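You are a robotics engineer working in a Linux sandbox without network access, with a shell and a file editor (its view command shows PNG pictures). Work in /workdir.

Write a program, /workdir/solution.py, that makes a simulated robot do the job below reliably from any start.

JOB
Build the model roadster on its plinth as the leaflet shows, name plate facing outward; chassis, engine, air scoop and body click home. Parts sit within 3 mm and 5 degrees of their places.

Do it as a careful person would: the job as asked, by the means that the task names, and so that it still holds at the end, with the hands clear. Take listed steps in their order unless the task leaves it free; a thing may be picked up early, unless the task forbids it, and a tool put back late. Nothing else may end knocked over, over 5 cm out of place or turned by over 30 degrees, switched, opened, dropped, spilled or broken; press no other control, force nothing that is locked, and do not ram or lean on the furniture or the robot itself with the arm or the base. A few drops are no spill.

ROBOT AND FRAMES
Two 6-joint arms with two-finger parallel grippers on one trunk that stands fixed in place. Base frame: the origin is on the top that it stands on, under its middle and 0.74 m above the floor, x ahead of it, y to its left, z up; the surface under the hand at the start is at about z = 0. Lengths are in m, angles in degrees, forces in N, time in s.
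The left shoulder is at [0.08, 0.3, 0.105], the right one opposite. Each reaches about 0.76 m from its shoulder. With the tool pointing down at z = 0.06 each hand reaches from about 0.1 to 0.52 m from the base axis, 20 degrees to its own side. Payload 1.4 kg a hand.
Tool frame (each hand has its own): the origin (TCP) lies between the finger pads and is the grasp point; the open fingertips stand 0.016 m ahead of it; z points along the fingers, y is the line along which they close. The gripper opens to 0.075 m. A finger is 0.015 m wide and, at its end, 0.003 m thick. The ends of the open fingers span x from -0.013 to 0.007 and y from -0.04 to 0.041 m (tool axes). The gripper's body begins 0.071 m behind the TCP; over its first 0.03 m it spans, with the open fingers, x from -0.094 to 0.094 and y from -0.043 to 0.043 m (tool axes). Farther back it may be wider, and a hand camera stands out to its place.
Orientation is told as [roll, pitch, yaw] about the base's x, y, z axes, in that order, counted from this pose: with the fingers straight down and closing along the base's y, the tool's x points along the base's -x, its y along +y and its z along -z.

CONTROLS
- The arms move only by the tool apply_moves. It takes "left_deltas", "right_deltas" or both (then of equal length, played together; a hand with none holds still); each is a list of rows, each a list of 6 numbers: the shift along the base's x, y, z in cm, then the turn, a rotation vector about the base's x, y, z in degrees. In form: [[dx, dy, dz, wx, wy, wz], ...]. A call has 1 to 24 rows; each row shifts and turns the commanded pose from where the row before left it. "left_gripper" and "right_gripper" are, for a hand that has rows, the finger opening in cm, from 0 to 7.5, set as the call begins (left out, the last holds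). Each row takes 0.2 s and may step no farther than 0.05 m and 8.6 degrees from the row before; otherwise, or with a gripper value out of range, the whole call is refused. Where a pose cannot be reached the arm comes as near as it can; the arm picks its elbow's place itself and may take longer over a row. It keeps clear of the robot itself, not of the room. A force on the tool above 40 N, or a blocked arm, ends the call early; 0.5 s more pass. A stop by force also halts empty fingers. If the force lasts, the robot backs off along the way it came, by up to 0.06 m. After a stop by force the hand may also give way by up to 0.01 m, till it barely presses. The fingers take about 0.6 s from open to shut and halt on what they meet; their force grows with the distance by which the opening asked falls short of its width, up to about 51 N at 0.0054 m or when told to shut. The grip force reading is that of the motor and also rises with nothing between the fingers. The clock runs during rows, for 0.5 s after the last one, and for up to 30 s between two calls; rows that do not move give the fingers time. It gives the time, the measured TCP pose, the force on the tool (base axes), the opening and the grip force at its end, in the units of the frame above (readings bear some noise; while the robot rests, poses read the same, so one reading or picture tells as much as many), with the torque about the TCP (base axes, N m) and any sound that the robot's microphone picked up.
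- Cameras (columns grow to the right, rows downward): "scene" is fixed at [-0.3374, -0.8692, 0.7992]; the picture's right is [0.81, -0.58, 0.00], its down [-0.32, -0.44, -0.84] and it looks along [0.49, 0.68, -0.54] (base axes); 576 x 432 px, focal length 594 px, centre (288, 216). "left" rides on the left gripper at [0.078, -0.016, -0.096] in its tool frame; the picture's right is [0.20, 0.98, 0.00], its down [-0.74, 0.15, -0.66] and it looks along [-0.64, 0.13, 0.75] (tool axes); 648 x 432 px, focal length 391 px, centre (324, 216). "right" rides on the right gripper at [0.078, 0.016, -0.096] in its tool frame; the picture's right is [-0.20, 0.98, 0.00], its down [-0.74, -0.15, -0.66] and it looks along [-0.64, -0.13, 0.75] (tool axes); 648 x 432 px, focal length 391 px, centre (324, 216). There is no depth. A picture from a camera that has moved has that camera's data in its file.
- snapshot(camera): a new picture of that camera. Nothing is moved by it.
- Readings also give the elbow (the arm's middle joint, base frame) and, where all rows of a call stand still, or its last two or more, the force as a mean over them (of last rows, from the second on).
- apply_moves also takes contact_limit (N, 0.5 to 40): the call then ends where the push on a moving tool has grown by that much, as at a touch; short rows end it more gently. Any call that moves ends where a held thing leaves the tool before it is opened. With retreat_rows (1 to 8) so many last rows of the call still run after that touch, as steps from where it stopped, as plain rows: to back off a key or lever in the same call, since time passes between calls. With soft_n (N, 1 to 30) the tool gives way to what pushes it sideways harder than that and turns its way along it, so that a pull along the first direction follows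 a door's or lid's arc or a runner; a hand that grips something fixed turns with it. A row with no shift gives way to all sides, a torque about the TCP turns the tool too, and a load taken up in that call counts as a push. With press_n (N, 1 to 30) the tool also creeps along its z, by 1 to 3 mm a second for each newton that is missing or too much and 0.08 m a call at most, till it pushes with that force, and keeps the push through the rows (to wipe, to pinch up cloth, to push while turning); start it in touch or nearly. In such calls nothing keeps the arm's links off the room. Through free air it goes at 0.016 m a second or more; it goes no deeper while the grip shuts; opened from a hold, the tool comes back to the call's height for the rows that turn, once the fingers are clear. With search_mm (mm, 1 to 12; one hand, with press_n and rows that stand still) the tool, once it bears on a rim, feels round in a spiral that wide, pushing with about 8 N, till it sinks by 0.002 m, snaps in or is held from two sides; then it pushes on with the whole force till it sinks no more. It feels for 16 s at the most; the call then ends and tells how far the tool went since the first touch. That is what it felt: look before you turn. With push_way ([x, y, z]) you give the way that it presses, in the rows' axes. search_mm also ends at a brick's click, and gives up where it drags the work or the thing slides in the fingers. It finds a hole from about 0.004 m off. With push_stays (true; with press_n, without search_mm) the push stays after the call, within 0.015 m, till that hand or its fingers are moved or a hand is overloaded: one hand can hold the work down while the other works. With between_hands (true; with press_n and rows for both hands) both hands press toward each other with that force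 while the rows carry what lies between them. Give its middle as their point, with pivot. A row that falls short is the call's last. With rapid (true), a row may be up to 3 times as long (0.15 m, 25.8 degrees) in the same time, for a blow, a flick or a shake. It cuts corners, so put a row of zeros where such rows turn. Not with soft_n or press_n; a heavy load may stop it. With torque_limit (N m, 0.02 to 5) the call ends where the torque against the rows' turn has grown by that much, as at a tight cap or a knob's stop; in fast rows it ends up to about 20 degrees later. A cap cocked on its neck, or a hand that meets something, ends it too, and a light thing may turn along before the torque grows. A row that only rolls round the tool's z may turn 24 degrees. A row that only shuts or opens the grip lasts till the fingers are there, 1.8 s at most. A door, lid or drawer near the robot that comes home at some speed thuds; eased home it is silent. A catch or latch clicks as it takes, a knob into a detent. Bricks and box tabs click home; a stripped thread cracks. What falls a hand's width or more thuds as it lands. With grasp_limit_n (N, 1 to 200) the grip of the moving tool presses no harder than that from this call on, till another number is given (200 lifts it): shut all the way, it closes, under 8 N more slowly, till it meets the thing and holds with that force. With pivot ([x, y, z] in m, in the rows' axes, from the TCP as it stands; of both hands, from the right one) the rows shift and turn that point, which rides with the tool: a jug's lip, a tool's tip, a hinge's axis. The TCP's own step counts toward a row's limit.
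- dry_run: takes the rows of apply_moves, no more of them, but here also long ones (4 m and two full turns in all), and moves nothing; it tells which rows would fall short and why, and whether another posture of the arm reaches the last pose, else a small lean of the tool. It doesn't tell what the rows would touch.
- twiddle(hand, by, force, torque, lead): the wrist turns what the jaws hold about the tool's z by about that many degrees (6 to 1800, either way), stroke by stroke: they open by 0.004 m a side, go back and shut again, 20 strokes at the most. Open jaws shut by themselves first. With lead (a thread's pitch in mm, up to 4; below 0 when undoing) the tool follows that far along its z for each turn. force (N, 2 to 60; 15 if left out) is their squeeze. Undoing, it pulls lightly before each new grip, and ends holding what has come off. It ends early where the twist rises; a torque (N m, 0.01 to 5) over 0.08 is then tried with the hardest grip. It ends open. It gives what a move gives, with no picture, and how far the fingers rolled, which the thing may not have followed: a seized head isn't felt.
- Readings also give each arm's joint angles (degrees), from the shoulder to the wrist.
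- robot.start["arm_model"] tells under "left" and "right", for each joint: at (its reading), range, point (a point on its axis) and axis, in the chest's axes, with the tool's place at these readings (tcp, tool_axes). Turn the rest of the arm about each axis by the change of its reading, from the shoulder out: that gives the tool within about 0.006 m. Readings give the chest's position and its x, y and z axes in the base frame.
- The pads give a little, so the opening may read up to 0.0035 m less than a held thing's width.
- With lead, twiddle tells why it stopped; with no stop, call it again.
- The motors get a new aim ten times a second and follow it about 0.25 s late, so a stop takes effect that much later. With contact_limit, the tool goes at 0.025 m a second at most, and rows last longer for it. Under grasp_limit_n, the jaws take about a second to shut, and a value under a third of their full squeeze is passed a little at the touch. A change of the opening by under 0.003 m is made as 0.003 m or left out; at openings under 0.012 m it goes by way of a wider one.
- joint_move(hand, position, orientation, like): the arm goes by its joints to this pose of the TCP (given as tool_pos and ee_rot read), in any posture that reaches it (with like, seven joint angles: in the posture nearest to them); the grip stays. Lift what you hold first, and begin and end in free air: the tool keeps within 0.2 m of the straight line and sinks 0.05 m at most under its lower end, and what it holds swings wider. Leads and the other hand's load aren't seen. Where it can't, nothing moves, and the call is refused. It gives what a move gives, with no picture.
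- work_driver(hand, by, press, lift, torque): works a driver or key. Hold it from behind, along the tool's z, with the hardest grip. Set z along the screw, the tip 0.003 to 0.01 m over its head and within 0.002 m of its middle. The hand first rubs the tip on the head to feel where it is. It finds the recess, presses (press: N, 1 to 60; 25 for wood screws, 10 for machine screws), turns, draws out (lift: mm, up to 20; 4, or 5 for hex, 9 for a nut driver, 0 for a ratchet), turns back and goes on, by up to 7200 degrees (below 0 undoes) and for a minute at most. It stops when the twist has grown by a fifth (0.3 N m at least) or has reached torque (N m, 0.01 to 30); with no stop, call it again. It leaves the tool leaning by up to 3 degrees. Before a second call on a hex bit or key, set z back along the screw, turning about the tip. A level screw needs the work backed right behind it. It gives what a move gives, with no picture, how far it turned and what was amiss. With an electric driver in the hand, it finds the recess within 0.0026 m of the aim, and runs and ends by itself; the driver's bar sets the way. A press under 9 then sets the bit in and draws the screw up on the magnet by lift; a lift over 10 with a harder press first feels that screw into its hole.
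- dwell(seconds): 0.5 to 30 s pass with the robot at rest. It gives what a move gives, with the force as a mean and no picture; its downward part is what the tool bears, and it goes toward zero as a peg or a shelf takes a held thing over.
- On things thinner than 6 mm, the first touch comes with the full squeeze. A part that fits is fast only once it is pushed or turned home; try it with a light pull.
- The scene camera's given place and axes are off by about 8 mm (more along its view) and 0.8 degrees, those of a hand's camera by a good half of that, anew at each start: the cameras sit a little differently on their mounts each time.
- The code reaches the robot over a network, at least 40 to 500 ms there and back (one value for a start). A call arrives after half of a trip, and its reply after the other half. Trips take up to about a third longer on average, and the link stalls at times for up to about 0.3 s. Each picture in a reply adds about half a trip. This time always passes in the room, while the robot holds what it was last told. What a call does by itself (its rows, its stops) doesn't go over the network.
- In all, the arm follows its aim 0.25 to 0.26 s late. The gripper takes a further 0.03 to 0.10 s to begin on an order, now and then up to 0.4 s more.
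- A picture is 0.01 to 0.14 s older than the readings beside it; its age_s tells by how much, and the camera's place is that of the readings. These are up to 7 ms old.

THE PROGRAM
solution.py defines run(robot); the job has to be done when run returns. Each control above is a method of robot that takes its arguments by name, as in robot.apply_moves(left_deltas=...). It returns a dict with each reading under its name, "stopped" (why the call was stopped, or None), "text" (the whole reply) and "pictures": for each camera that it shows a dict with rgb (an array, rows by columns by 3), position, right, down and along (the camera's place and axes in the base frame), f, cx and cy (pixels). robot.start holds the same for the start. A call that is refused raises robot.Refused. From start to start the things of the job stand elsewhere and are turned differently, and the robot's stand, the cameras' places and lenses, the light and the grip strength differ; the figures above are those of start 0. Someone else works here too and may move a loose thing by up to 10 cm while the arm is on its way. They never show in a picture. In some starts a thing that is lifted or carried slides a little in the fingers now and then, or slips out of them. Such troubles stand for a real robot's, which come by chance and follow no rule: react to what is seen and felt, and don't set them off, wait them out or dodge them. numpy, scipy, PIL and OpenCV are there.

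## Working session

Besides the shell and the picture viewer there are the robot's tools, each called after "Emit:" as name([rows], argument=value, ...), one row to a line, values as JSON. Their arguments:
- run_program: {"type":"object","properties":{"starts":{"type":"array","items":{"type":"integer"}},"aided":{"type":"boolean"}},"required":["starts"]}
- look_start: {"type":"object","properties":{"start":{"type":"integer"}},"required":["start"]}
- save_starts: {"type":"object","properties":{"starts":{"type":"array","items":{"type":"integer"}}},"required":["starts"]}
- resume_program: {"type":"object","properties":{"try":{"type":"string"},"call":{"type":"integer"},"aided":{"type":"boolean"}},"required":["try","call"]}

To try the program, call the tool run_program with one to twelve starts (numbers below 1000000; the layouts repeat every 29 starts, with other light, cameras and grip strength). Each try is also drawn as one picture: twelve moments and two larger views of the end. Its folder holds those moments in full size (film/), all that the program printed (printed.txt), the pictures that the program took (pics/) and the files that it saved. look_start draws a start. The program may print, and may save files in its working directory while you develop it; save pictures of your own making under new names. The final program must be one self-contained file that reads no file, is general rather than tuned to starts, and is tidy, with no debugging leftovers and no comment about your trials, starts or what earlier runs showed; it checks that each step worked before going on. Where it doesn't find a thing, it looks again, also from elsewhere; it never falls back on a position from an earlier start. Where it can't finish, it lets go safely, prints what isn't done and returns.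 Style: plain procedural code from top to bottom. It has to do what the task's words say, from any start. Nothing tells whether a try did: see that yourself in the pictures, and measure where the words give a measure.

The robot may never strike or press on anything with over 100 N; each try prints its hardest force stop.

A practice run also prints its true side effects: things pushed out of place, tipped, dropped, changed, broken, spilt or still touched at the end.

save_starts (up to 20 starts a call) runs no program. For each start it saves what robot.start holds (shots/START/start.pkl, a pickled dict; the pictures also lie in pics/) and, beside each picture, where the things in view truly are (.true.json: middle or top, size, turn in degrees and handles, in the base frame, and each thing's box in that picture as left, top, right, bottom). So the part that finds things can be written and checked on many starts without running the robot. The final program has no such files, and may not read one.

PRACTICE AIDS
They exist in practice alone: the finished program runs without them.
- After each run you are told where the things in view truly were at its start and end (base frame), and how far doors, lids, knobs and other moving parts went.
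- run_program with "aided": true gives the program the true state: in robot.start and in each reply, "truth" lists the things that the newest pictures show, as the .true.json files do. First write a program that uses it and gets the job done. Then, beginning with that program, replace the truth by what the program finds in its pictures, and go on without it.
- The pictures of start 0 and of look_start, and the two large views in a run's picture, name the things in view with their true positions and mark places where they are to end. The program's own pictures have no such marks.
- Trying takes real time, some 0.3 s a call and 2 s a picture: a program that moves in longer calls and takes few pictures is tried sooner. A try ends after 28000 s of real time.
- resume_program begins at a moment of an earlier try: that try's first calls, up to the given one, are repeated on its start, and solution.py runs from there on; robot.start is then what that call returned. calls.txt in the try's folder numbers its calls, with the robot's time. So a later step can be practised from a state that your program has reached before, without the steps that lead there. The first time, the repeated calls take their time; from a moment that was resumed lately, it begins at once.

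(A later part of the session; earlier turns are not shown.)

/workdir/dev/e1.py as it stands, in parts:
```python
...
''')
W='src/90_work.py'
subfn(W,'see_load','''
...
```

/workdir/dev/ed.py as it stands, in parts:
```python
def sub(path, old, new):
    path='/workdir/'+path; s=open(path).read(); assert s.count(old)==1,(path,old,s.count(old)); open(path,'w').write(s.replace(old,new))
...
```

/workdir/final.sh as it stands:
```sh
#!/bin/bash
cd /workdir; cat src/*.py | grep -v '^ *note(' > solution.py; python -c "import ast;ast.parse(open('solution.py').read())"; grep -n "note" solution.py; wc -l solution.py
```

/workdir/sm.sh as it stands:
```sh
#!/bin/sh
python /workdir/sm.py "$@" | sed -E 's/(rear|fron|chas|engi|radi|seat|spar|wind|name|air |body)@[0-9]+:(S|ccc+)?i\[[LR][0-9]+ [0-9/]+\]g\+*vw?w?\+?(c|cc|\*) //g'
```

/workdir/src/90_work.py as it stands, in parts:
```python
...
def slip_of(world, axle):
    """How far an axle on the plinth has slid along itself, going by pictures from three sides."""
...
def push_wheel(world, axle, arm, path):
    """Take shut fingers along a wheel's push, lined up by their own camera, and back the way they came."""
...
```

```bash
cd /workdir; ./sm.sh 040; for d in runs/040_*; do echo -n "${d#runs/} "; grep -E 'SLIP|pushed' $d/log.txt | sed -E 's/.*SLIP (.)[a-z]* axle #[0-9]+ ([0-9]) \[[^]]*\] \[\(([0-9.]+), ([-0-9.]+)\).*/\1\2:\4(\3)/; s/.*pushed.*/PUSH/' | tr '\n' ' '; echo; done
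cat > dev/ends2.py <<'E'
import numpy as np,sys
# plinth x y yaw | front | rear | chassis
D={160:(320,64,166,254,73,375,42,314,58),166:(345,-49,5,410,-36,286,-47,349,-41),155:(306,66,3.4,371,78,247,70,310,74),157:(316,32,174,249,33,372,19,311,25),159:(335,120,-175,270,106,394,118,332,113),
162:(221,99,170.6,154,102,277,83,216,92),169:(276,31,-90,284,-35,284,89,283,26),148:(379,-68,-94,381,-134,391,-10,386,-72),152:(306,68,147,246,98,350,30,299,64),153:(389,79,-176,324,67,448,77,386,72),156:(270,105,-173,206,90,328,104,267,97),158:(351,39,-172,286,23,411,39,348,31)}
for s,(px,py,a,*r) in D.items():
    a=np.radians(a);R=np.array([[np.cos(a),-np.sin(a)],[np.sin(a),np.cos(a)]]);L=(np.reshape(r,(-1,2))-(px,py))@R-(0,7.5)-[(66,0),(-58,0),(4,0)]
    print(s,'front',L[0].round(1),'rear',L[1].round(1),'chassis',L[2].round(1))
E
python dev/ends2.py
```

```text
040_start148 engi@240:ii[L36 37/37]gvwwwi[R36 0/0]gv* radi@307:i[L~11 7/7]gi[R30 0/0]gvwc air @383:i[L~14 1/0]gi[R14 7/7]gv* seat@457:i[R~7 14/0]gi[R7 14/14]gvcc cccccccc END 739c 176p 362s
040_start152 engi@194:ii[L35 22/22]gv* seat@334:i[L~10 52/37]gi[R7 15/14]gvc seat@384:i[L7 45/44]gvwww+c body@514:ccci[R~58 0/0]gccci[L58 7/7]gv*r name@690:i[R~4 0/0]g+v+ii[R54 21/22]gvc ccccccc END 727c 177p 350s
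040_start153 rear@124:Si[none]Si[L6 7/15]gvc chas@234:i[L~50 3/0]gi[L50 7/6]gv* engi@279:ii[L35 10/29]gv* air @362:ii[L22 7/7]gv* seat@430:i[R~7 0/0]gi[L7 14/14]gvc seat@503:i[R~7 0/0]gi[L7 22/22]gvc body@633:ccccci[R~58 0/0]gccci[L58 7/7]gv* spar@777:i[R30 36/37]gvwSi[R~30 0/0]gi[L30 15/15]gvwcc wind@827:i[R4 29/29]g++vwww+c name@879:i[R4 37/36]g++vwww+c cccccccccc END 922c 239p 600s
040_start155 chas@201:i[L~50 4/7]gi[L50 7/7]gv* seat@407:i[R~10 0/0]gi[R~20 52/37]gi[R7 14/14]gvc body@533:cccci[R58 6/7]gv*r ccccccc END 698c 164p 422s
040_start156 chas@160:i[L50 0/0]gv*w seat@333:i[L~7 10/7]gi[L7 0/0]gvc seat@425:i[R~7 0/0]gi[L7 22/22]gvwww+vcc cccccccc END 706c 165p 337s
040_start157 air @370:i[L~15 0/0]gi[R22 29/59]gvi[R~22 17/7]gi[L14 0/0]gv* cccccccc END 691c 166p 351s
040_start158 engi@184:i[L36 0/0]gv*r body@463:cccci[R~58 7/7]gccci[L58 7/7]gv* ccccccc END 640c 161p 285s
040_start159 radi@236:i[L30 7/7]gvwww+c seat@353:i[R~7 7/7]gi[L7 15/15]i[L7 14/15]gvcc seat@430:i[R~7 0/0]gi[L7 29/29]gvc spar@589:i[R~30 0/0]gi[L30 7/7]gvwc cccccc END 722c 173p 349s
040_start160 air @321:iSi[L14 0/0]gvrr+vw* seat@444:i[R~7 0/0]gi[L7 7/7]gvwcc ccccccc END 705c 174p 358s
040_start162 engi@196:i[L35 0/0]gvwww* air @408:i[L~15 0/0]iSi[L~22 37/37]gi[L22 29/59]gvw+i[L14 0/0]gv*r seat@594:i[R~20 37/37]gi[R~20 52/37]gi[L7 14/15]gvc name@1013:i[R~4 0/0]g+vwii[R~54 30/30]gii[R~54 37/52]gii[R~54 0/0]gii[R~54 37/52]gv+vi[R54 14/14]gvwc cccccc END 1047c 230p 917s
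040_start166 air @362:i[L~22 22/22]gi[L22 30/60]gvwii[R14 15/15]gvrr+v* body@581:ccci[R~58 0/0]gcccci[R58 7/7]gv* cccccc END 747c 178p 338s
040_start169 engi@242:i[L35 7/6]gvrr+vrr+vrr+v*r air @364:i[L22 28/44]gvwwwi[R14 7/7]gvrr+v* cccccccc END 666c 159p 336s
040_start148 r3:0.8(0.62) f3:-1.3(0.68) r3:0.7(0.64) f3:-1.3(0.7) 
040_start152 r3:0.5(0.72) f3:-0.1(0.72) r3:0.4(0.67) f3:-0.1(0.69) r3:0.6(0.73) f3:-0.2(0.68) 
040_start153 r3:-0.7(0.66) f3:0.9(0.66) r3:-0.8(0.62) f3:0.8(0.64) r3:-0.8(0.67) f3:0.5(0.6) 
040_start155 r3:-0.4(0.75) f3:-0.5(0.7) r3:-0.4(0.73) f3:-0.5(0.71) 
040_start156 r3:0.4(0.62) f3:-1.6(0.6) PUSH f3:-0.3(0.62) r3:0.4(0.7) f3:-0.1(0.62) 
040_start157 r3:-0.3(0.65) f3:-1.1(0.72) r3:-0.3(0.72) f3:-0.8(0.7) 
040_start158 r3:1.2(0.74) f3:-0.8(0.77) r3:1.2(0.73) f3:-0.6(0.71) r3:1.3(0.72) f3:-0.7(0.69) 
040_start159 r3:-0.3(0.74) f3:2.0(0.77) PUSH f3:1.2(0.75) r3:-0.2(0.67) f3:1.1(0.74) 
040_start160 r3:0.5(0.69) f3:0.0(0.69) r3:0.3(0.65) f3:-0.0(0.64) 
040_start162 r3:-1.8(0.78) PUSH r3:-0.8(0.76) f3:0.4(0.77) r3:-0.6(0.74) f3:0.5(0.74) 
040_start166 r3:-0.8(0.73) f3:-0.2(0.73) r3:-0.8(0.71) f3:-0.2(0.72) r3:-0.9(0.71) f3:-0.3(0.74) 
040_start169 r3:0.3(0.66) f3:0.5(0.71) r3:0.2(0.69) f3:0.5(0.71) 
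160 front [ 0.2 -0.3] rear [-0.7  0.5] chassis [ 0.4 -0.2]
166 front [-0.1 -0.2] rear [-0.6 -0.4] chassis [0.7 0.1]
155 front [-0.4  0.6] rear [-0.7 -0. ] chassis [0.5 0.2]
157 front [ 0.7 -1.5] rear [ 0.9 -0.4] chassis [ 0.2 -0. ]
159 front [-0.   0.8] rear [-0.6 -0.4] chassis [-0.4 -0.8]
162 front [0.6 0.5] rear [ 0.1 -0.9] chassis [-0.2  0.2]
169 front [0.  0.5] rear [0.  0.5] chassis [ 1.  -0.5]
148 front [-0.3 -0.9] rear [-0.7  0.4] chassis [-0.5 -0.2]
152 front [0.7 0. ] rear [0.4 0.4] chassis [-0.3 -0.3]
153 front [-0.3 -0.1] rear [-0.7 -1.4] chassis [-0.5 -0.7]
156 front [-0.6 -0.4] rear [0.6 0.6] chassis [-0.   0.1]
158 front [ 0.6 -0.7] rear [-1.4  0.9] chassis [0.1 0. ]
```

```bash
cd /workdir; for s in 166 153 156; do grep ' check ' runs/040_start$s/log.txt | tail -7 | sed -E 's/\[[0-9., ]+\] \[/[/' | cut -c1-110; echo; done; python - <<'E'
import cv2,numpy as np,glob,os
rows=[]
for s in (166,153,156):
    fs=sorted([f for f in glob.glob(f'runs/040_start{s}/pics/*.png') if 'scene' not in f],key=lambda f:int(os.path.basename(f).split('_')[0]))
    fs=[fs[-7],fs[-6],fs[-4],fs[-1]]
    ims=[cv2.resize(cv2.rotate(cv2.imread(f),cv2.ROTATE_180),None,fx=.75,fy=.75,interpolation=cv2.INTER_AREA) for f in fs]
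    ims=[(255*(i/255.)**.7).astype(np.uint8) for i in ims]
    for i,f in zip(ims,fs): cv2.putText(i,f'{s} '+os.path.basename(f),(5,20),0,.6,(0,255,255),2)
    rows.append(np.hstack(ims))
cv2.imwrite('/tmp/b.png',np.vstack(rows))
E
./final.sh; md5sum solution.py; grep -n '#' solution.py | grep -v -- '-----' | cut -c1-170; sed -n '/^def slip_of/,$p' solution.py; python -m pyflakes solution.py 2>&1 | head
```

```text
[712 308s]   check #174 [-0.2  0.2  0.9 -0.   0.2 -0.2]
[734 323s]   check #184 [-0.8 -0.9 -0.7 -0.7  1.6 -2.2]
[738 326s]   check #186 [ 0.3  0.3  0.8  1.4 -0.2  0. ]
[740 329s]   check #188 [ 0.7  0.9 -0.9  1.  -0.9  0. ]
[742 332s]   check #190 [-0.6  0.1  0.3  0.6 -0.   1.1]
[744 335s]   check #192 [-0.2  0.2 -0.2  0.7 -0.5  1.5]
[746 338s]   check #194 [ 1.2  0.6 -0.5  0.1 -2.7 -0.2]

[904 583s]   check #208 [ 0.1  0.3 -0.1 -0.   0.2  0.3]
[908 585s]   check #210 [ 0.2 -0.1  1.8 -2.4 -2.3  0.6]
[910 588s]   check #212 [ 0.4 -0.3  1.4 -2.3 -1.3  0.4]
[912 591s]   check #214 [ 1.3 -0.4 -1.4 -0.7 -0.9  0. ]
[916 594s]   check #216 [-0.2 -0.   0.  -0.4  0.   0. ]
[918 597s]   check #218 [ 2.   0.5  0.7  0.3 -4.4 -0.4]
[921 600s]   check #220 [ 0.1 -0.3  0.1 -0.5 -0.2 -0.2]

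[689 321s]   check #167 [ 0.2 -0.9  1.5 -4.4 -1.   0.3]
[693 325s]   check #169 [-0.3 -1.  -0.4 -1.1 -0.1 -0.1]
[695 328s]   check #171 [-0.2  0.6 -0.9  1.  -0.3 -0. ]
[698 330s]   check #173 [-0.   0.2  0.6 -0.3  0.7 -0.1]
[700 332s]   check #175 [-0.2 -0.1  0.5 -0.9  0.  -2.8]
[702 334s]   check #177 [ 2.   0.1 -0.8 -0.3 -3.4 -0. ]
[705 337s]   check #179 [ 1.5  0.  -0.3 -0.8 -2.7 -0.1]

2337 solution.py
8e83bc7185bab4f4a539c0ed8f3b0128  solution.py
20:# Paints against the table's grey, in logarithms: a run of (red/green, green/blue), its spread, a range of lightness.
343:# Sections of a finger from its tip back: z, x of the near and the far edge, and the thickness at each.
394:# Where the fingers take each part: the point between them, the axis along which they close, the width there,
395:# how far their tips reach beyond that point, and a cost.
413:# The leaflet's steps: the part, the floor that it goes on, its place and turn there, the depth of its socket,
414:# and whether it clicks. The racks on the coach board are told in the same way.
724:# An arm's errors: the shift and turn of its foot, each joint's offset, each joint's sag per N m, the shift and turn of its tool.
1261:    raised = (carry(T, model["middle"]) - carry(flat, model["middle"]))[2]  # as it would be by leaning on something
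1603:    things += [(model, at @ pose(p=(0, by, 0))) for model, at in axles for by in both(0.005)]  # a brushed wheel would slide
1969:    if miss[2] > MM and np.linalg.norm(miss) > 2 * MM:  # a finger rests on something, which it would drag along
2224:    if step[4] and gap_between(thing["model"], thing["pose"], place)[0] < 3.5 * MM:  # so low it can only stand in its socket
def slip_of(world, axle):
    """How far an axle on the plinth has slid along itself, going by pictures from three sides."""
    rest, pictures = [thing for thing in car_of(world) if "axle" not in thing["kind"]], []
    for _ in range(5):
        if len(pictures) < 3 and (picture := side_view(world, axle, rest, pictures)):
            pictures.append(picture)
    home = place_for(world["things"], axle["built"])
    weights = turned_weights(home[:3, :3], belief((0.3, 5, 0.3), 0.3))
    fits = [fit([(axle["model"], np.eye(4))], home @ pose(p=(0, y * MM, 0)), pictures, bodies(rest), weights, None, (2, 1), 300)
            for y in range(-6, 7, 2)]
    T, found, _ = max(fits, key=lambda option: option[1])
    axle["pose"] = T if found > 0.45 else axle["pose"]
    return (inv(home) @ axle["pose"])[1, 3]


def plan_push(world, axle, slip):
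    """The arm and the tool poses with which shut fingers come down beside an axle's outer wheel and push it back; or None."""
    home, (radius, face, _), tip = place_for(world["things"], axle["built"]), axle["model"]["half"], (0, 0, 0.016)
    out = np.sign(slip) * home[:3, 1]
    fingers = carry_each(pose(POSTURES, radius / 3 * UP), finger_points(0) - tip)
    beside = np.linalg.norm(np.cross(fingers, out), axis=-1) < radius + 0.002
    flank = np.where(beside, -fingers @ out, 0).max(1)
    ends = pose(POSTURES, home[:3, 3] + radius / 3 * UP + (face + flank[:, None]) * out - POSTURES @ tip)
    paths = np.array([shifted(ends, (abs(slip) + 0.008) * away * out + high * UP) for away, high in ((1, 0.03), (1, 0), (0, 0))])
    costs = np.array([reach_costs(arm, paths).max(0) + flank / (2 * MM) for arm in world["arms"]])
    for a, k in zip(*np.unravel_index(np.argsort(costs, None)[:100], costs.shape)):
        arm, path = world["arms"][a], paths[:, k]
        if np.isfinite(costs[a, k]) and room(world, arm, angles_for(arm, path), 0, bodies(world["things"], [axle])).min() > 0.007:
            return arm, path
    return None


def push_wheel(world, axle, arm, path):
    """Take shut fingers along a wheel's push, lined up by their own camera, and back the way they came."""
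    over, path = angles_for(arm, path[0]), inv(world["plinth"]["pose"]) @ path
    if park(world, other_arm(world, arm)) and travel(world, arm, over, 0) and refit_site(world, axle["built"], snap(arm)):
        above, beside, end = world["plinth"]["pose"] @ path
        if settle(arm, beside) and glide(arm, nudged(end, 0.15 * between(end, beside)), 0.002):
            settle(arm, end, 0.5 * MM, 1)
        glide(arm, beside)
        glide(arm, above)
    arm["failures"].append((over, 1))


def centre_axle(world, axle):
    """Push an axle that has slid along itself back to the middle, looking again after each push."""
    slip = slip_of(world, axle)
    for _ in range(5):
        way = abs(slip) > 1.6 * MM and plan_push(world, axle, slip)
        if way:
            push_wheel(world, axle, *way)
            slip = slip_of(world, axle)


def check_car(world):
    """Centre the axles and look again at the parts that merely sit on the car; any that has come off is loose again."""
    for thing in car_of(world)[1:]:
        if "axle" in thing["kind"]:
            centre_axle(world, thing)
    for thing in car_of(world)[1:]:
        step = thing["built"]
        picture = not step[4] and "axle" not in step[0] and look_at(world, thing)
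        if picture and in_place(world, thing, step, picture):
            thing["pose"] = place_for(world["things"], step)
        elif picture:
            thing["built"] = None


def build_car(world):
    """Take the leaflet's steps in their order, for as long as the next one can be done."""
    tries = dict.fromkeys(STEPS, 0)
    while steps_left(world):
        step = steps_left(world)[0]
        tries[step] += 1
        thing = locate(world, step) if tries[step] <= 16 else None
        if thing is None:
            break
        if work_on(world, thing, step):
            thing.update(pose=place_for(world["things"], step), built=step)
            for arm in world["arms"]:
                arm["failures"] = []
        if [left[0] for left in steps_left(world)[:1]] in ([], ["body"]):
            check_car(world)


def run(robot):
    world = first_survey(robot)
    if world is None:
        print("Nothing done: the plinth and the parts boards were not found.")
        return
    build_car(world)
    for arm in world["arms"]:
        park(world, arm)
    done = [thing["built"] for thing in car_of(world)[1:] if sits(world, thing, thing["built"], 1.2)]
    left = [step[0] for step in STEPS if step not in done]
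    print("Not done: " + ", ".join(left) if left else "The roadster is built.")
python3.13: No module named pyflakes
```

View /tmp/b.png

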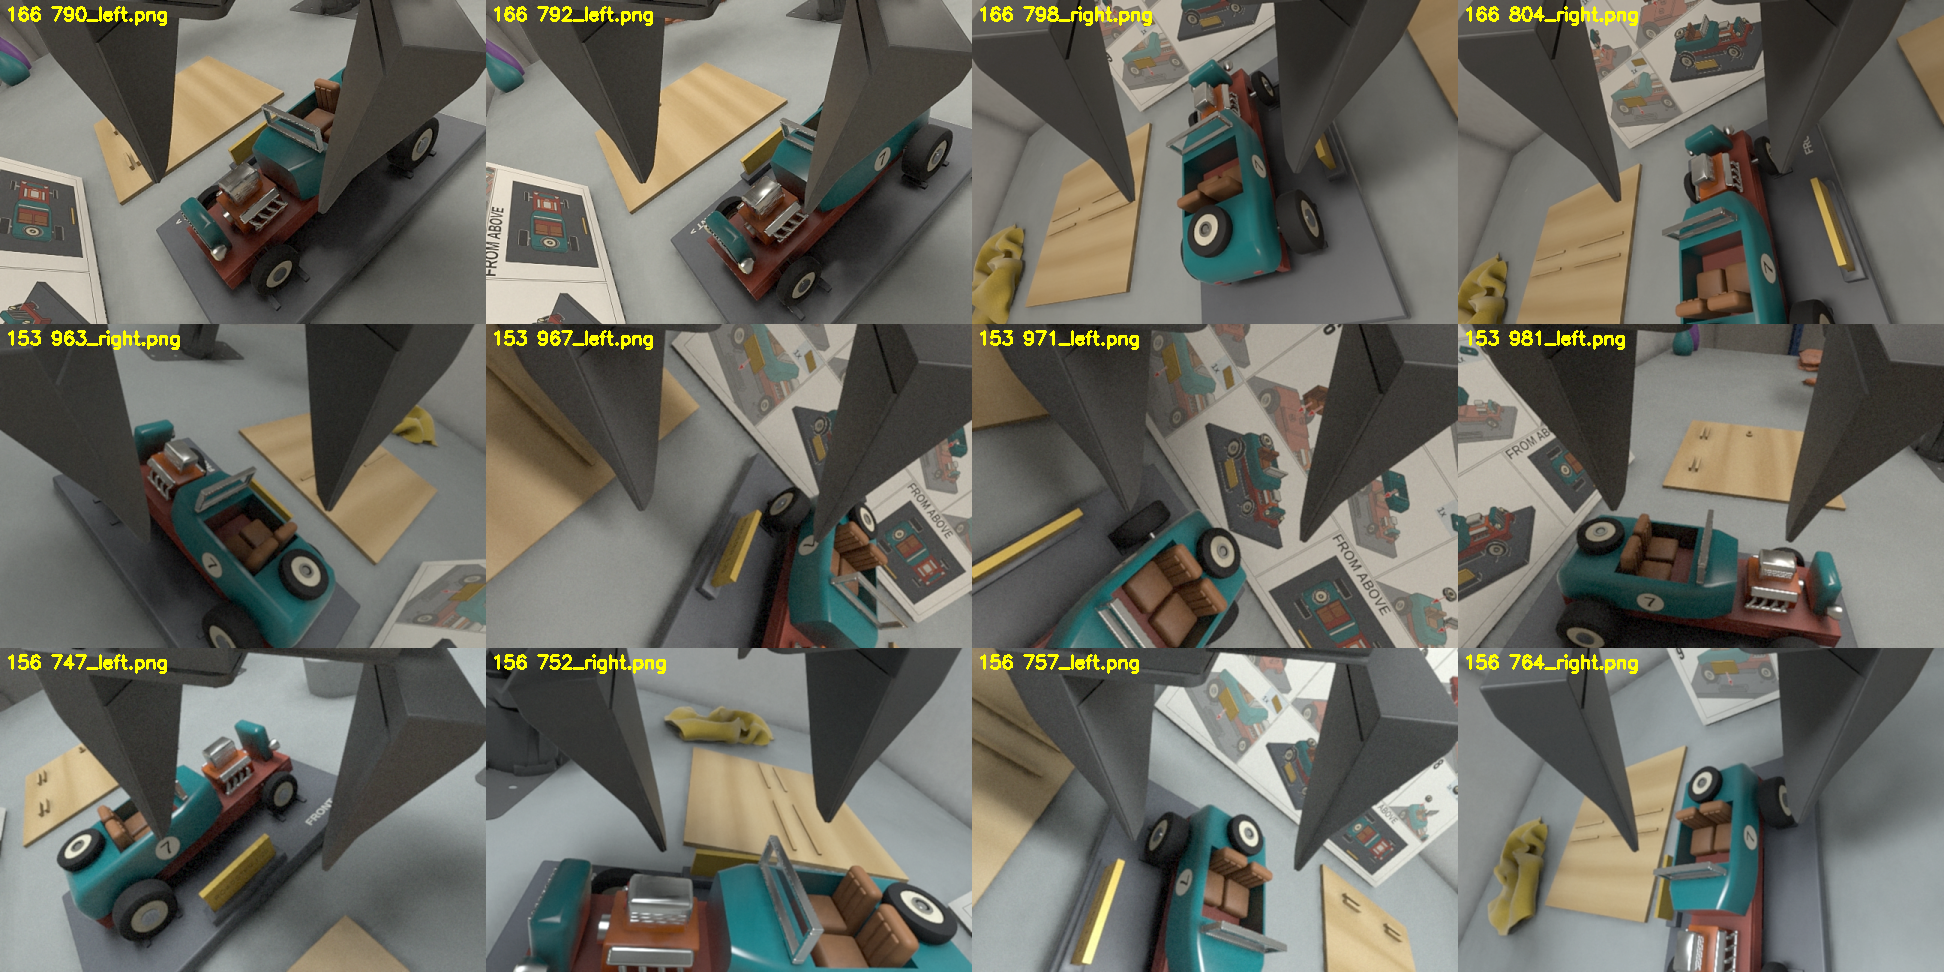

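```bash
cd /workdir/dev; cat > /tmp/e.py <<'E'
from ed import *
sub('src/90_work.py','''        if way:
            push_wheel(world, axle, *way)
            slip = slip_of(world, axle)
''','''        if not way:
            break
        push_wheel(world, axle, *way)
        slip = slip_of(world, axle)
''')
E
PYTHONPATH=. python /tmp/e.py; cd ..; ./final.sh; md5sum solution.py; rm -rf dev/src_041; cp -r src dev/src_041; cp solution.py dev/solution_041.py; grep -n "open(\|pickle\|truth" solution.py
```

```text
2338 solution.py
1f74fc38dabf33e3ea98eca8de06be02  solution.py
```

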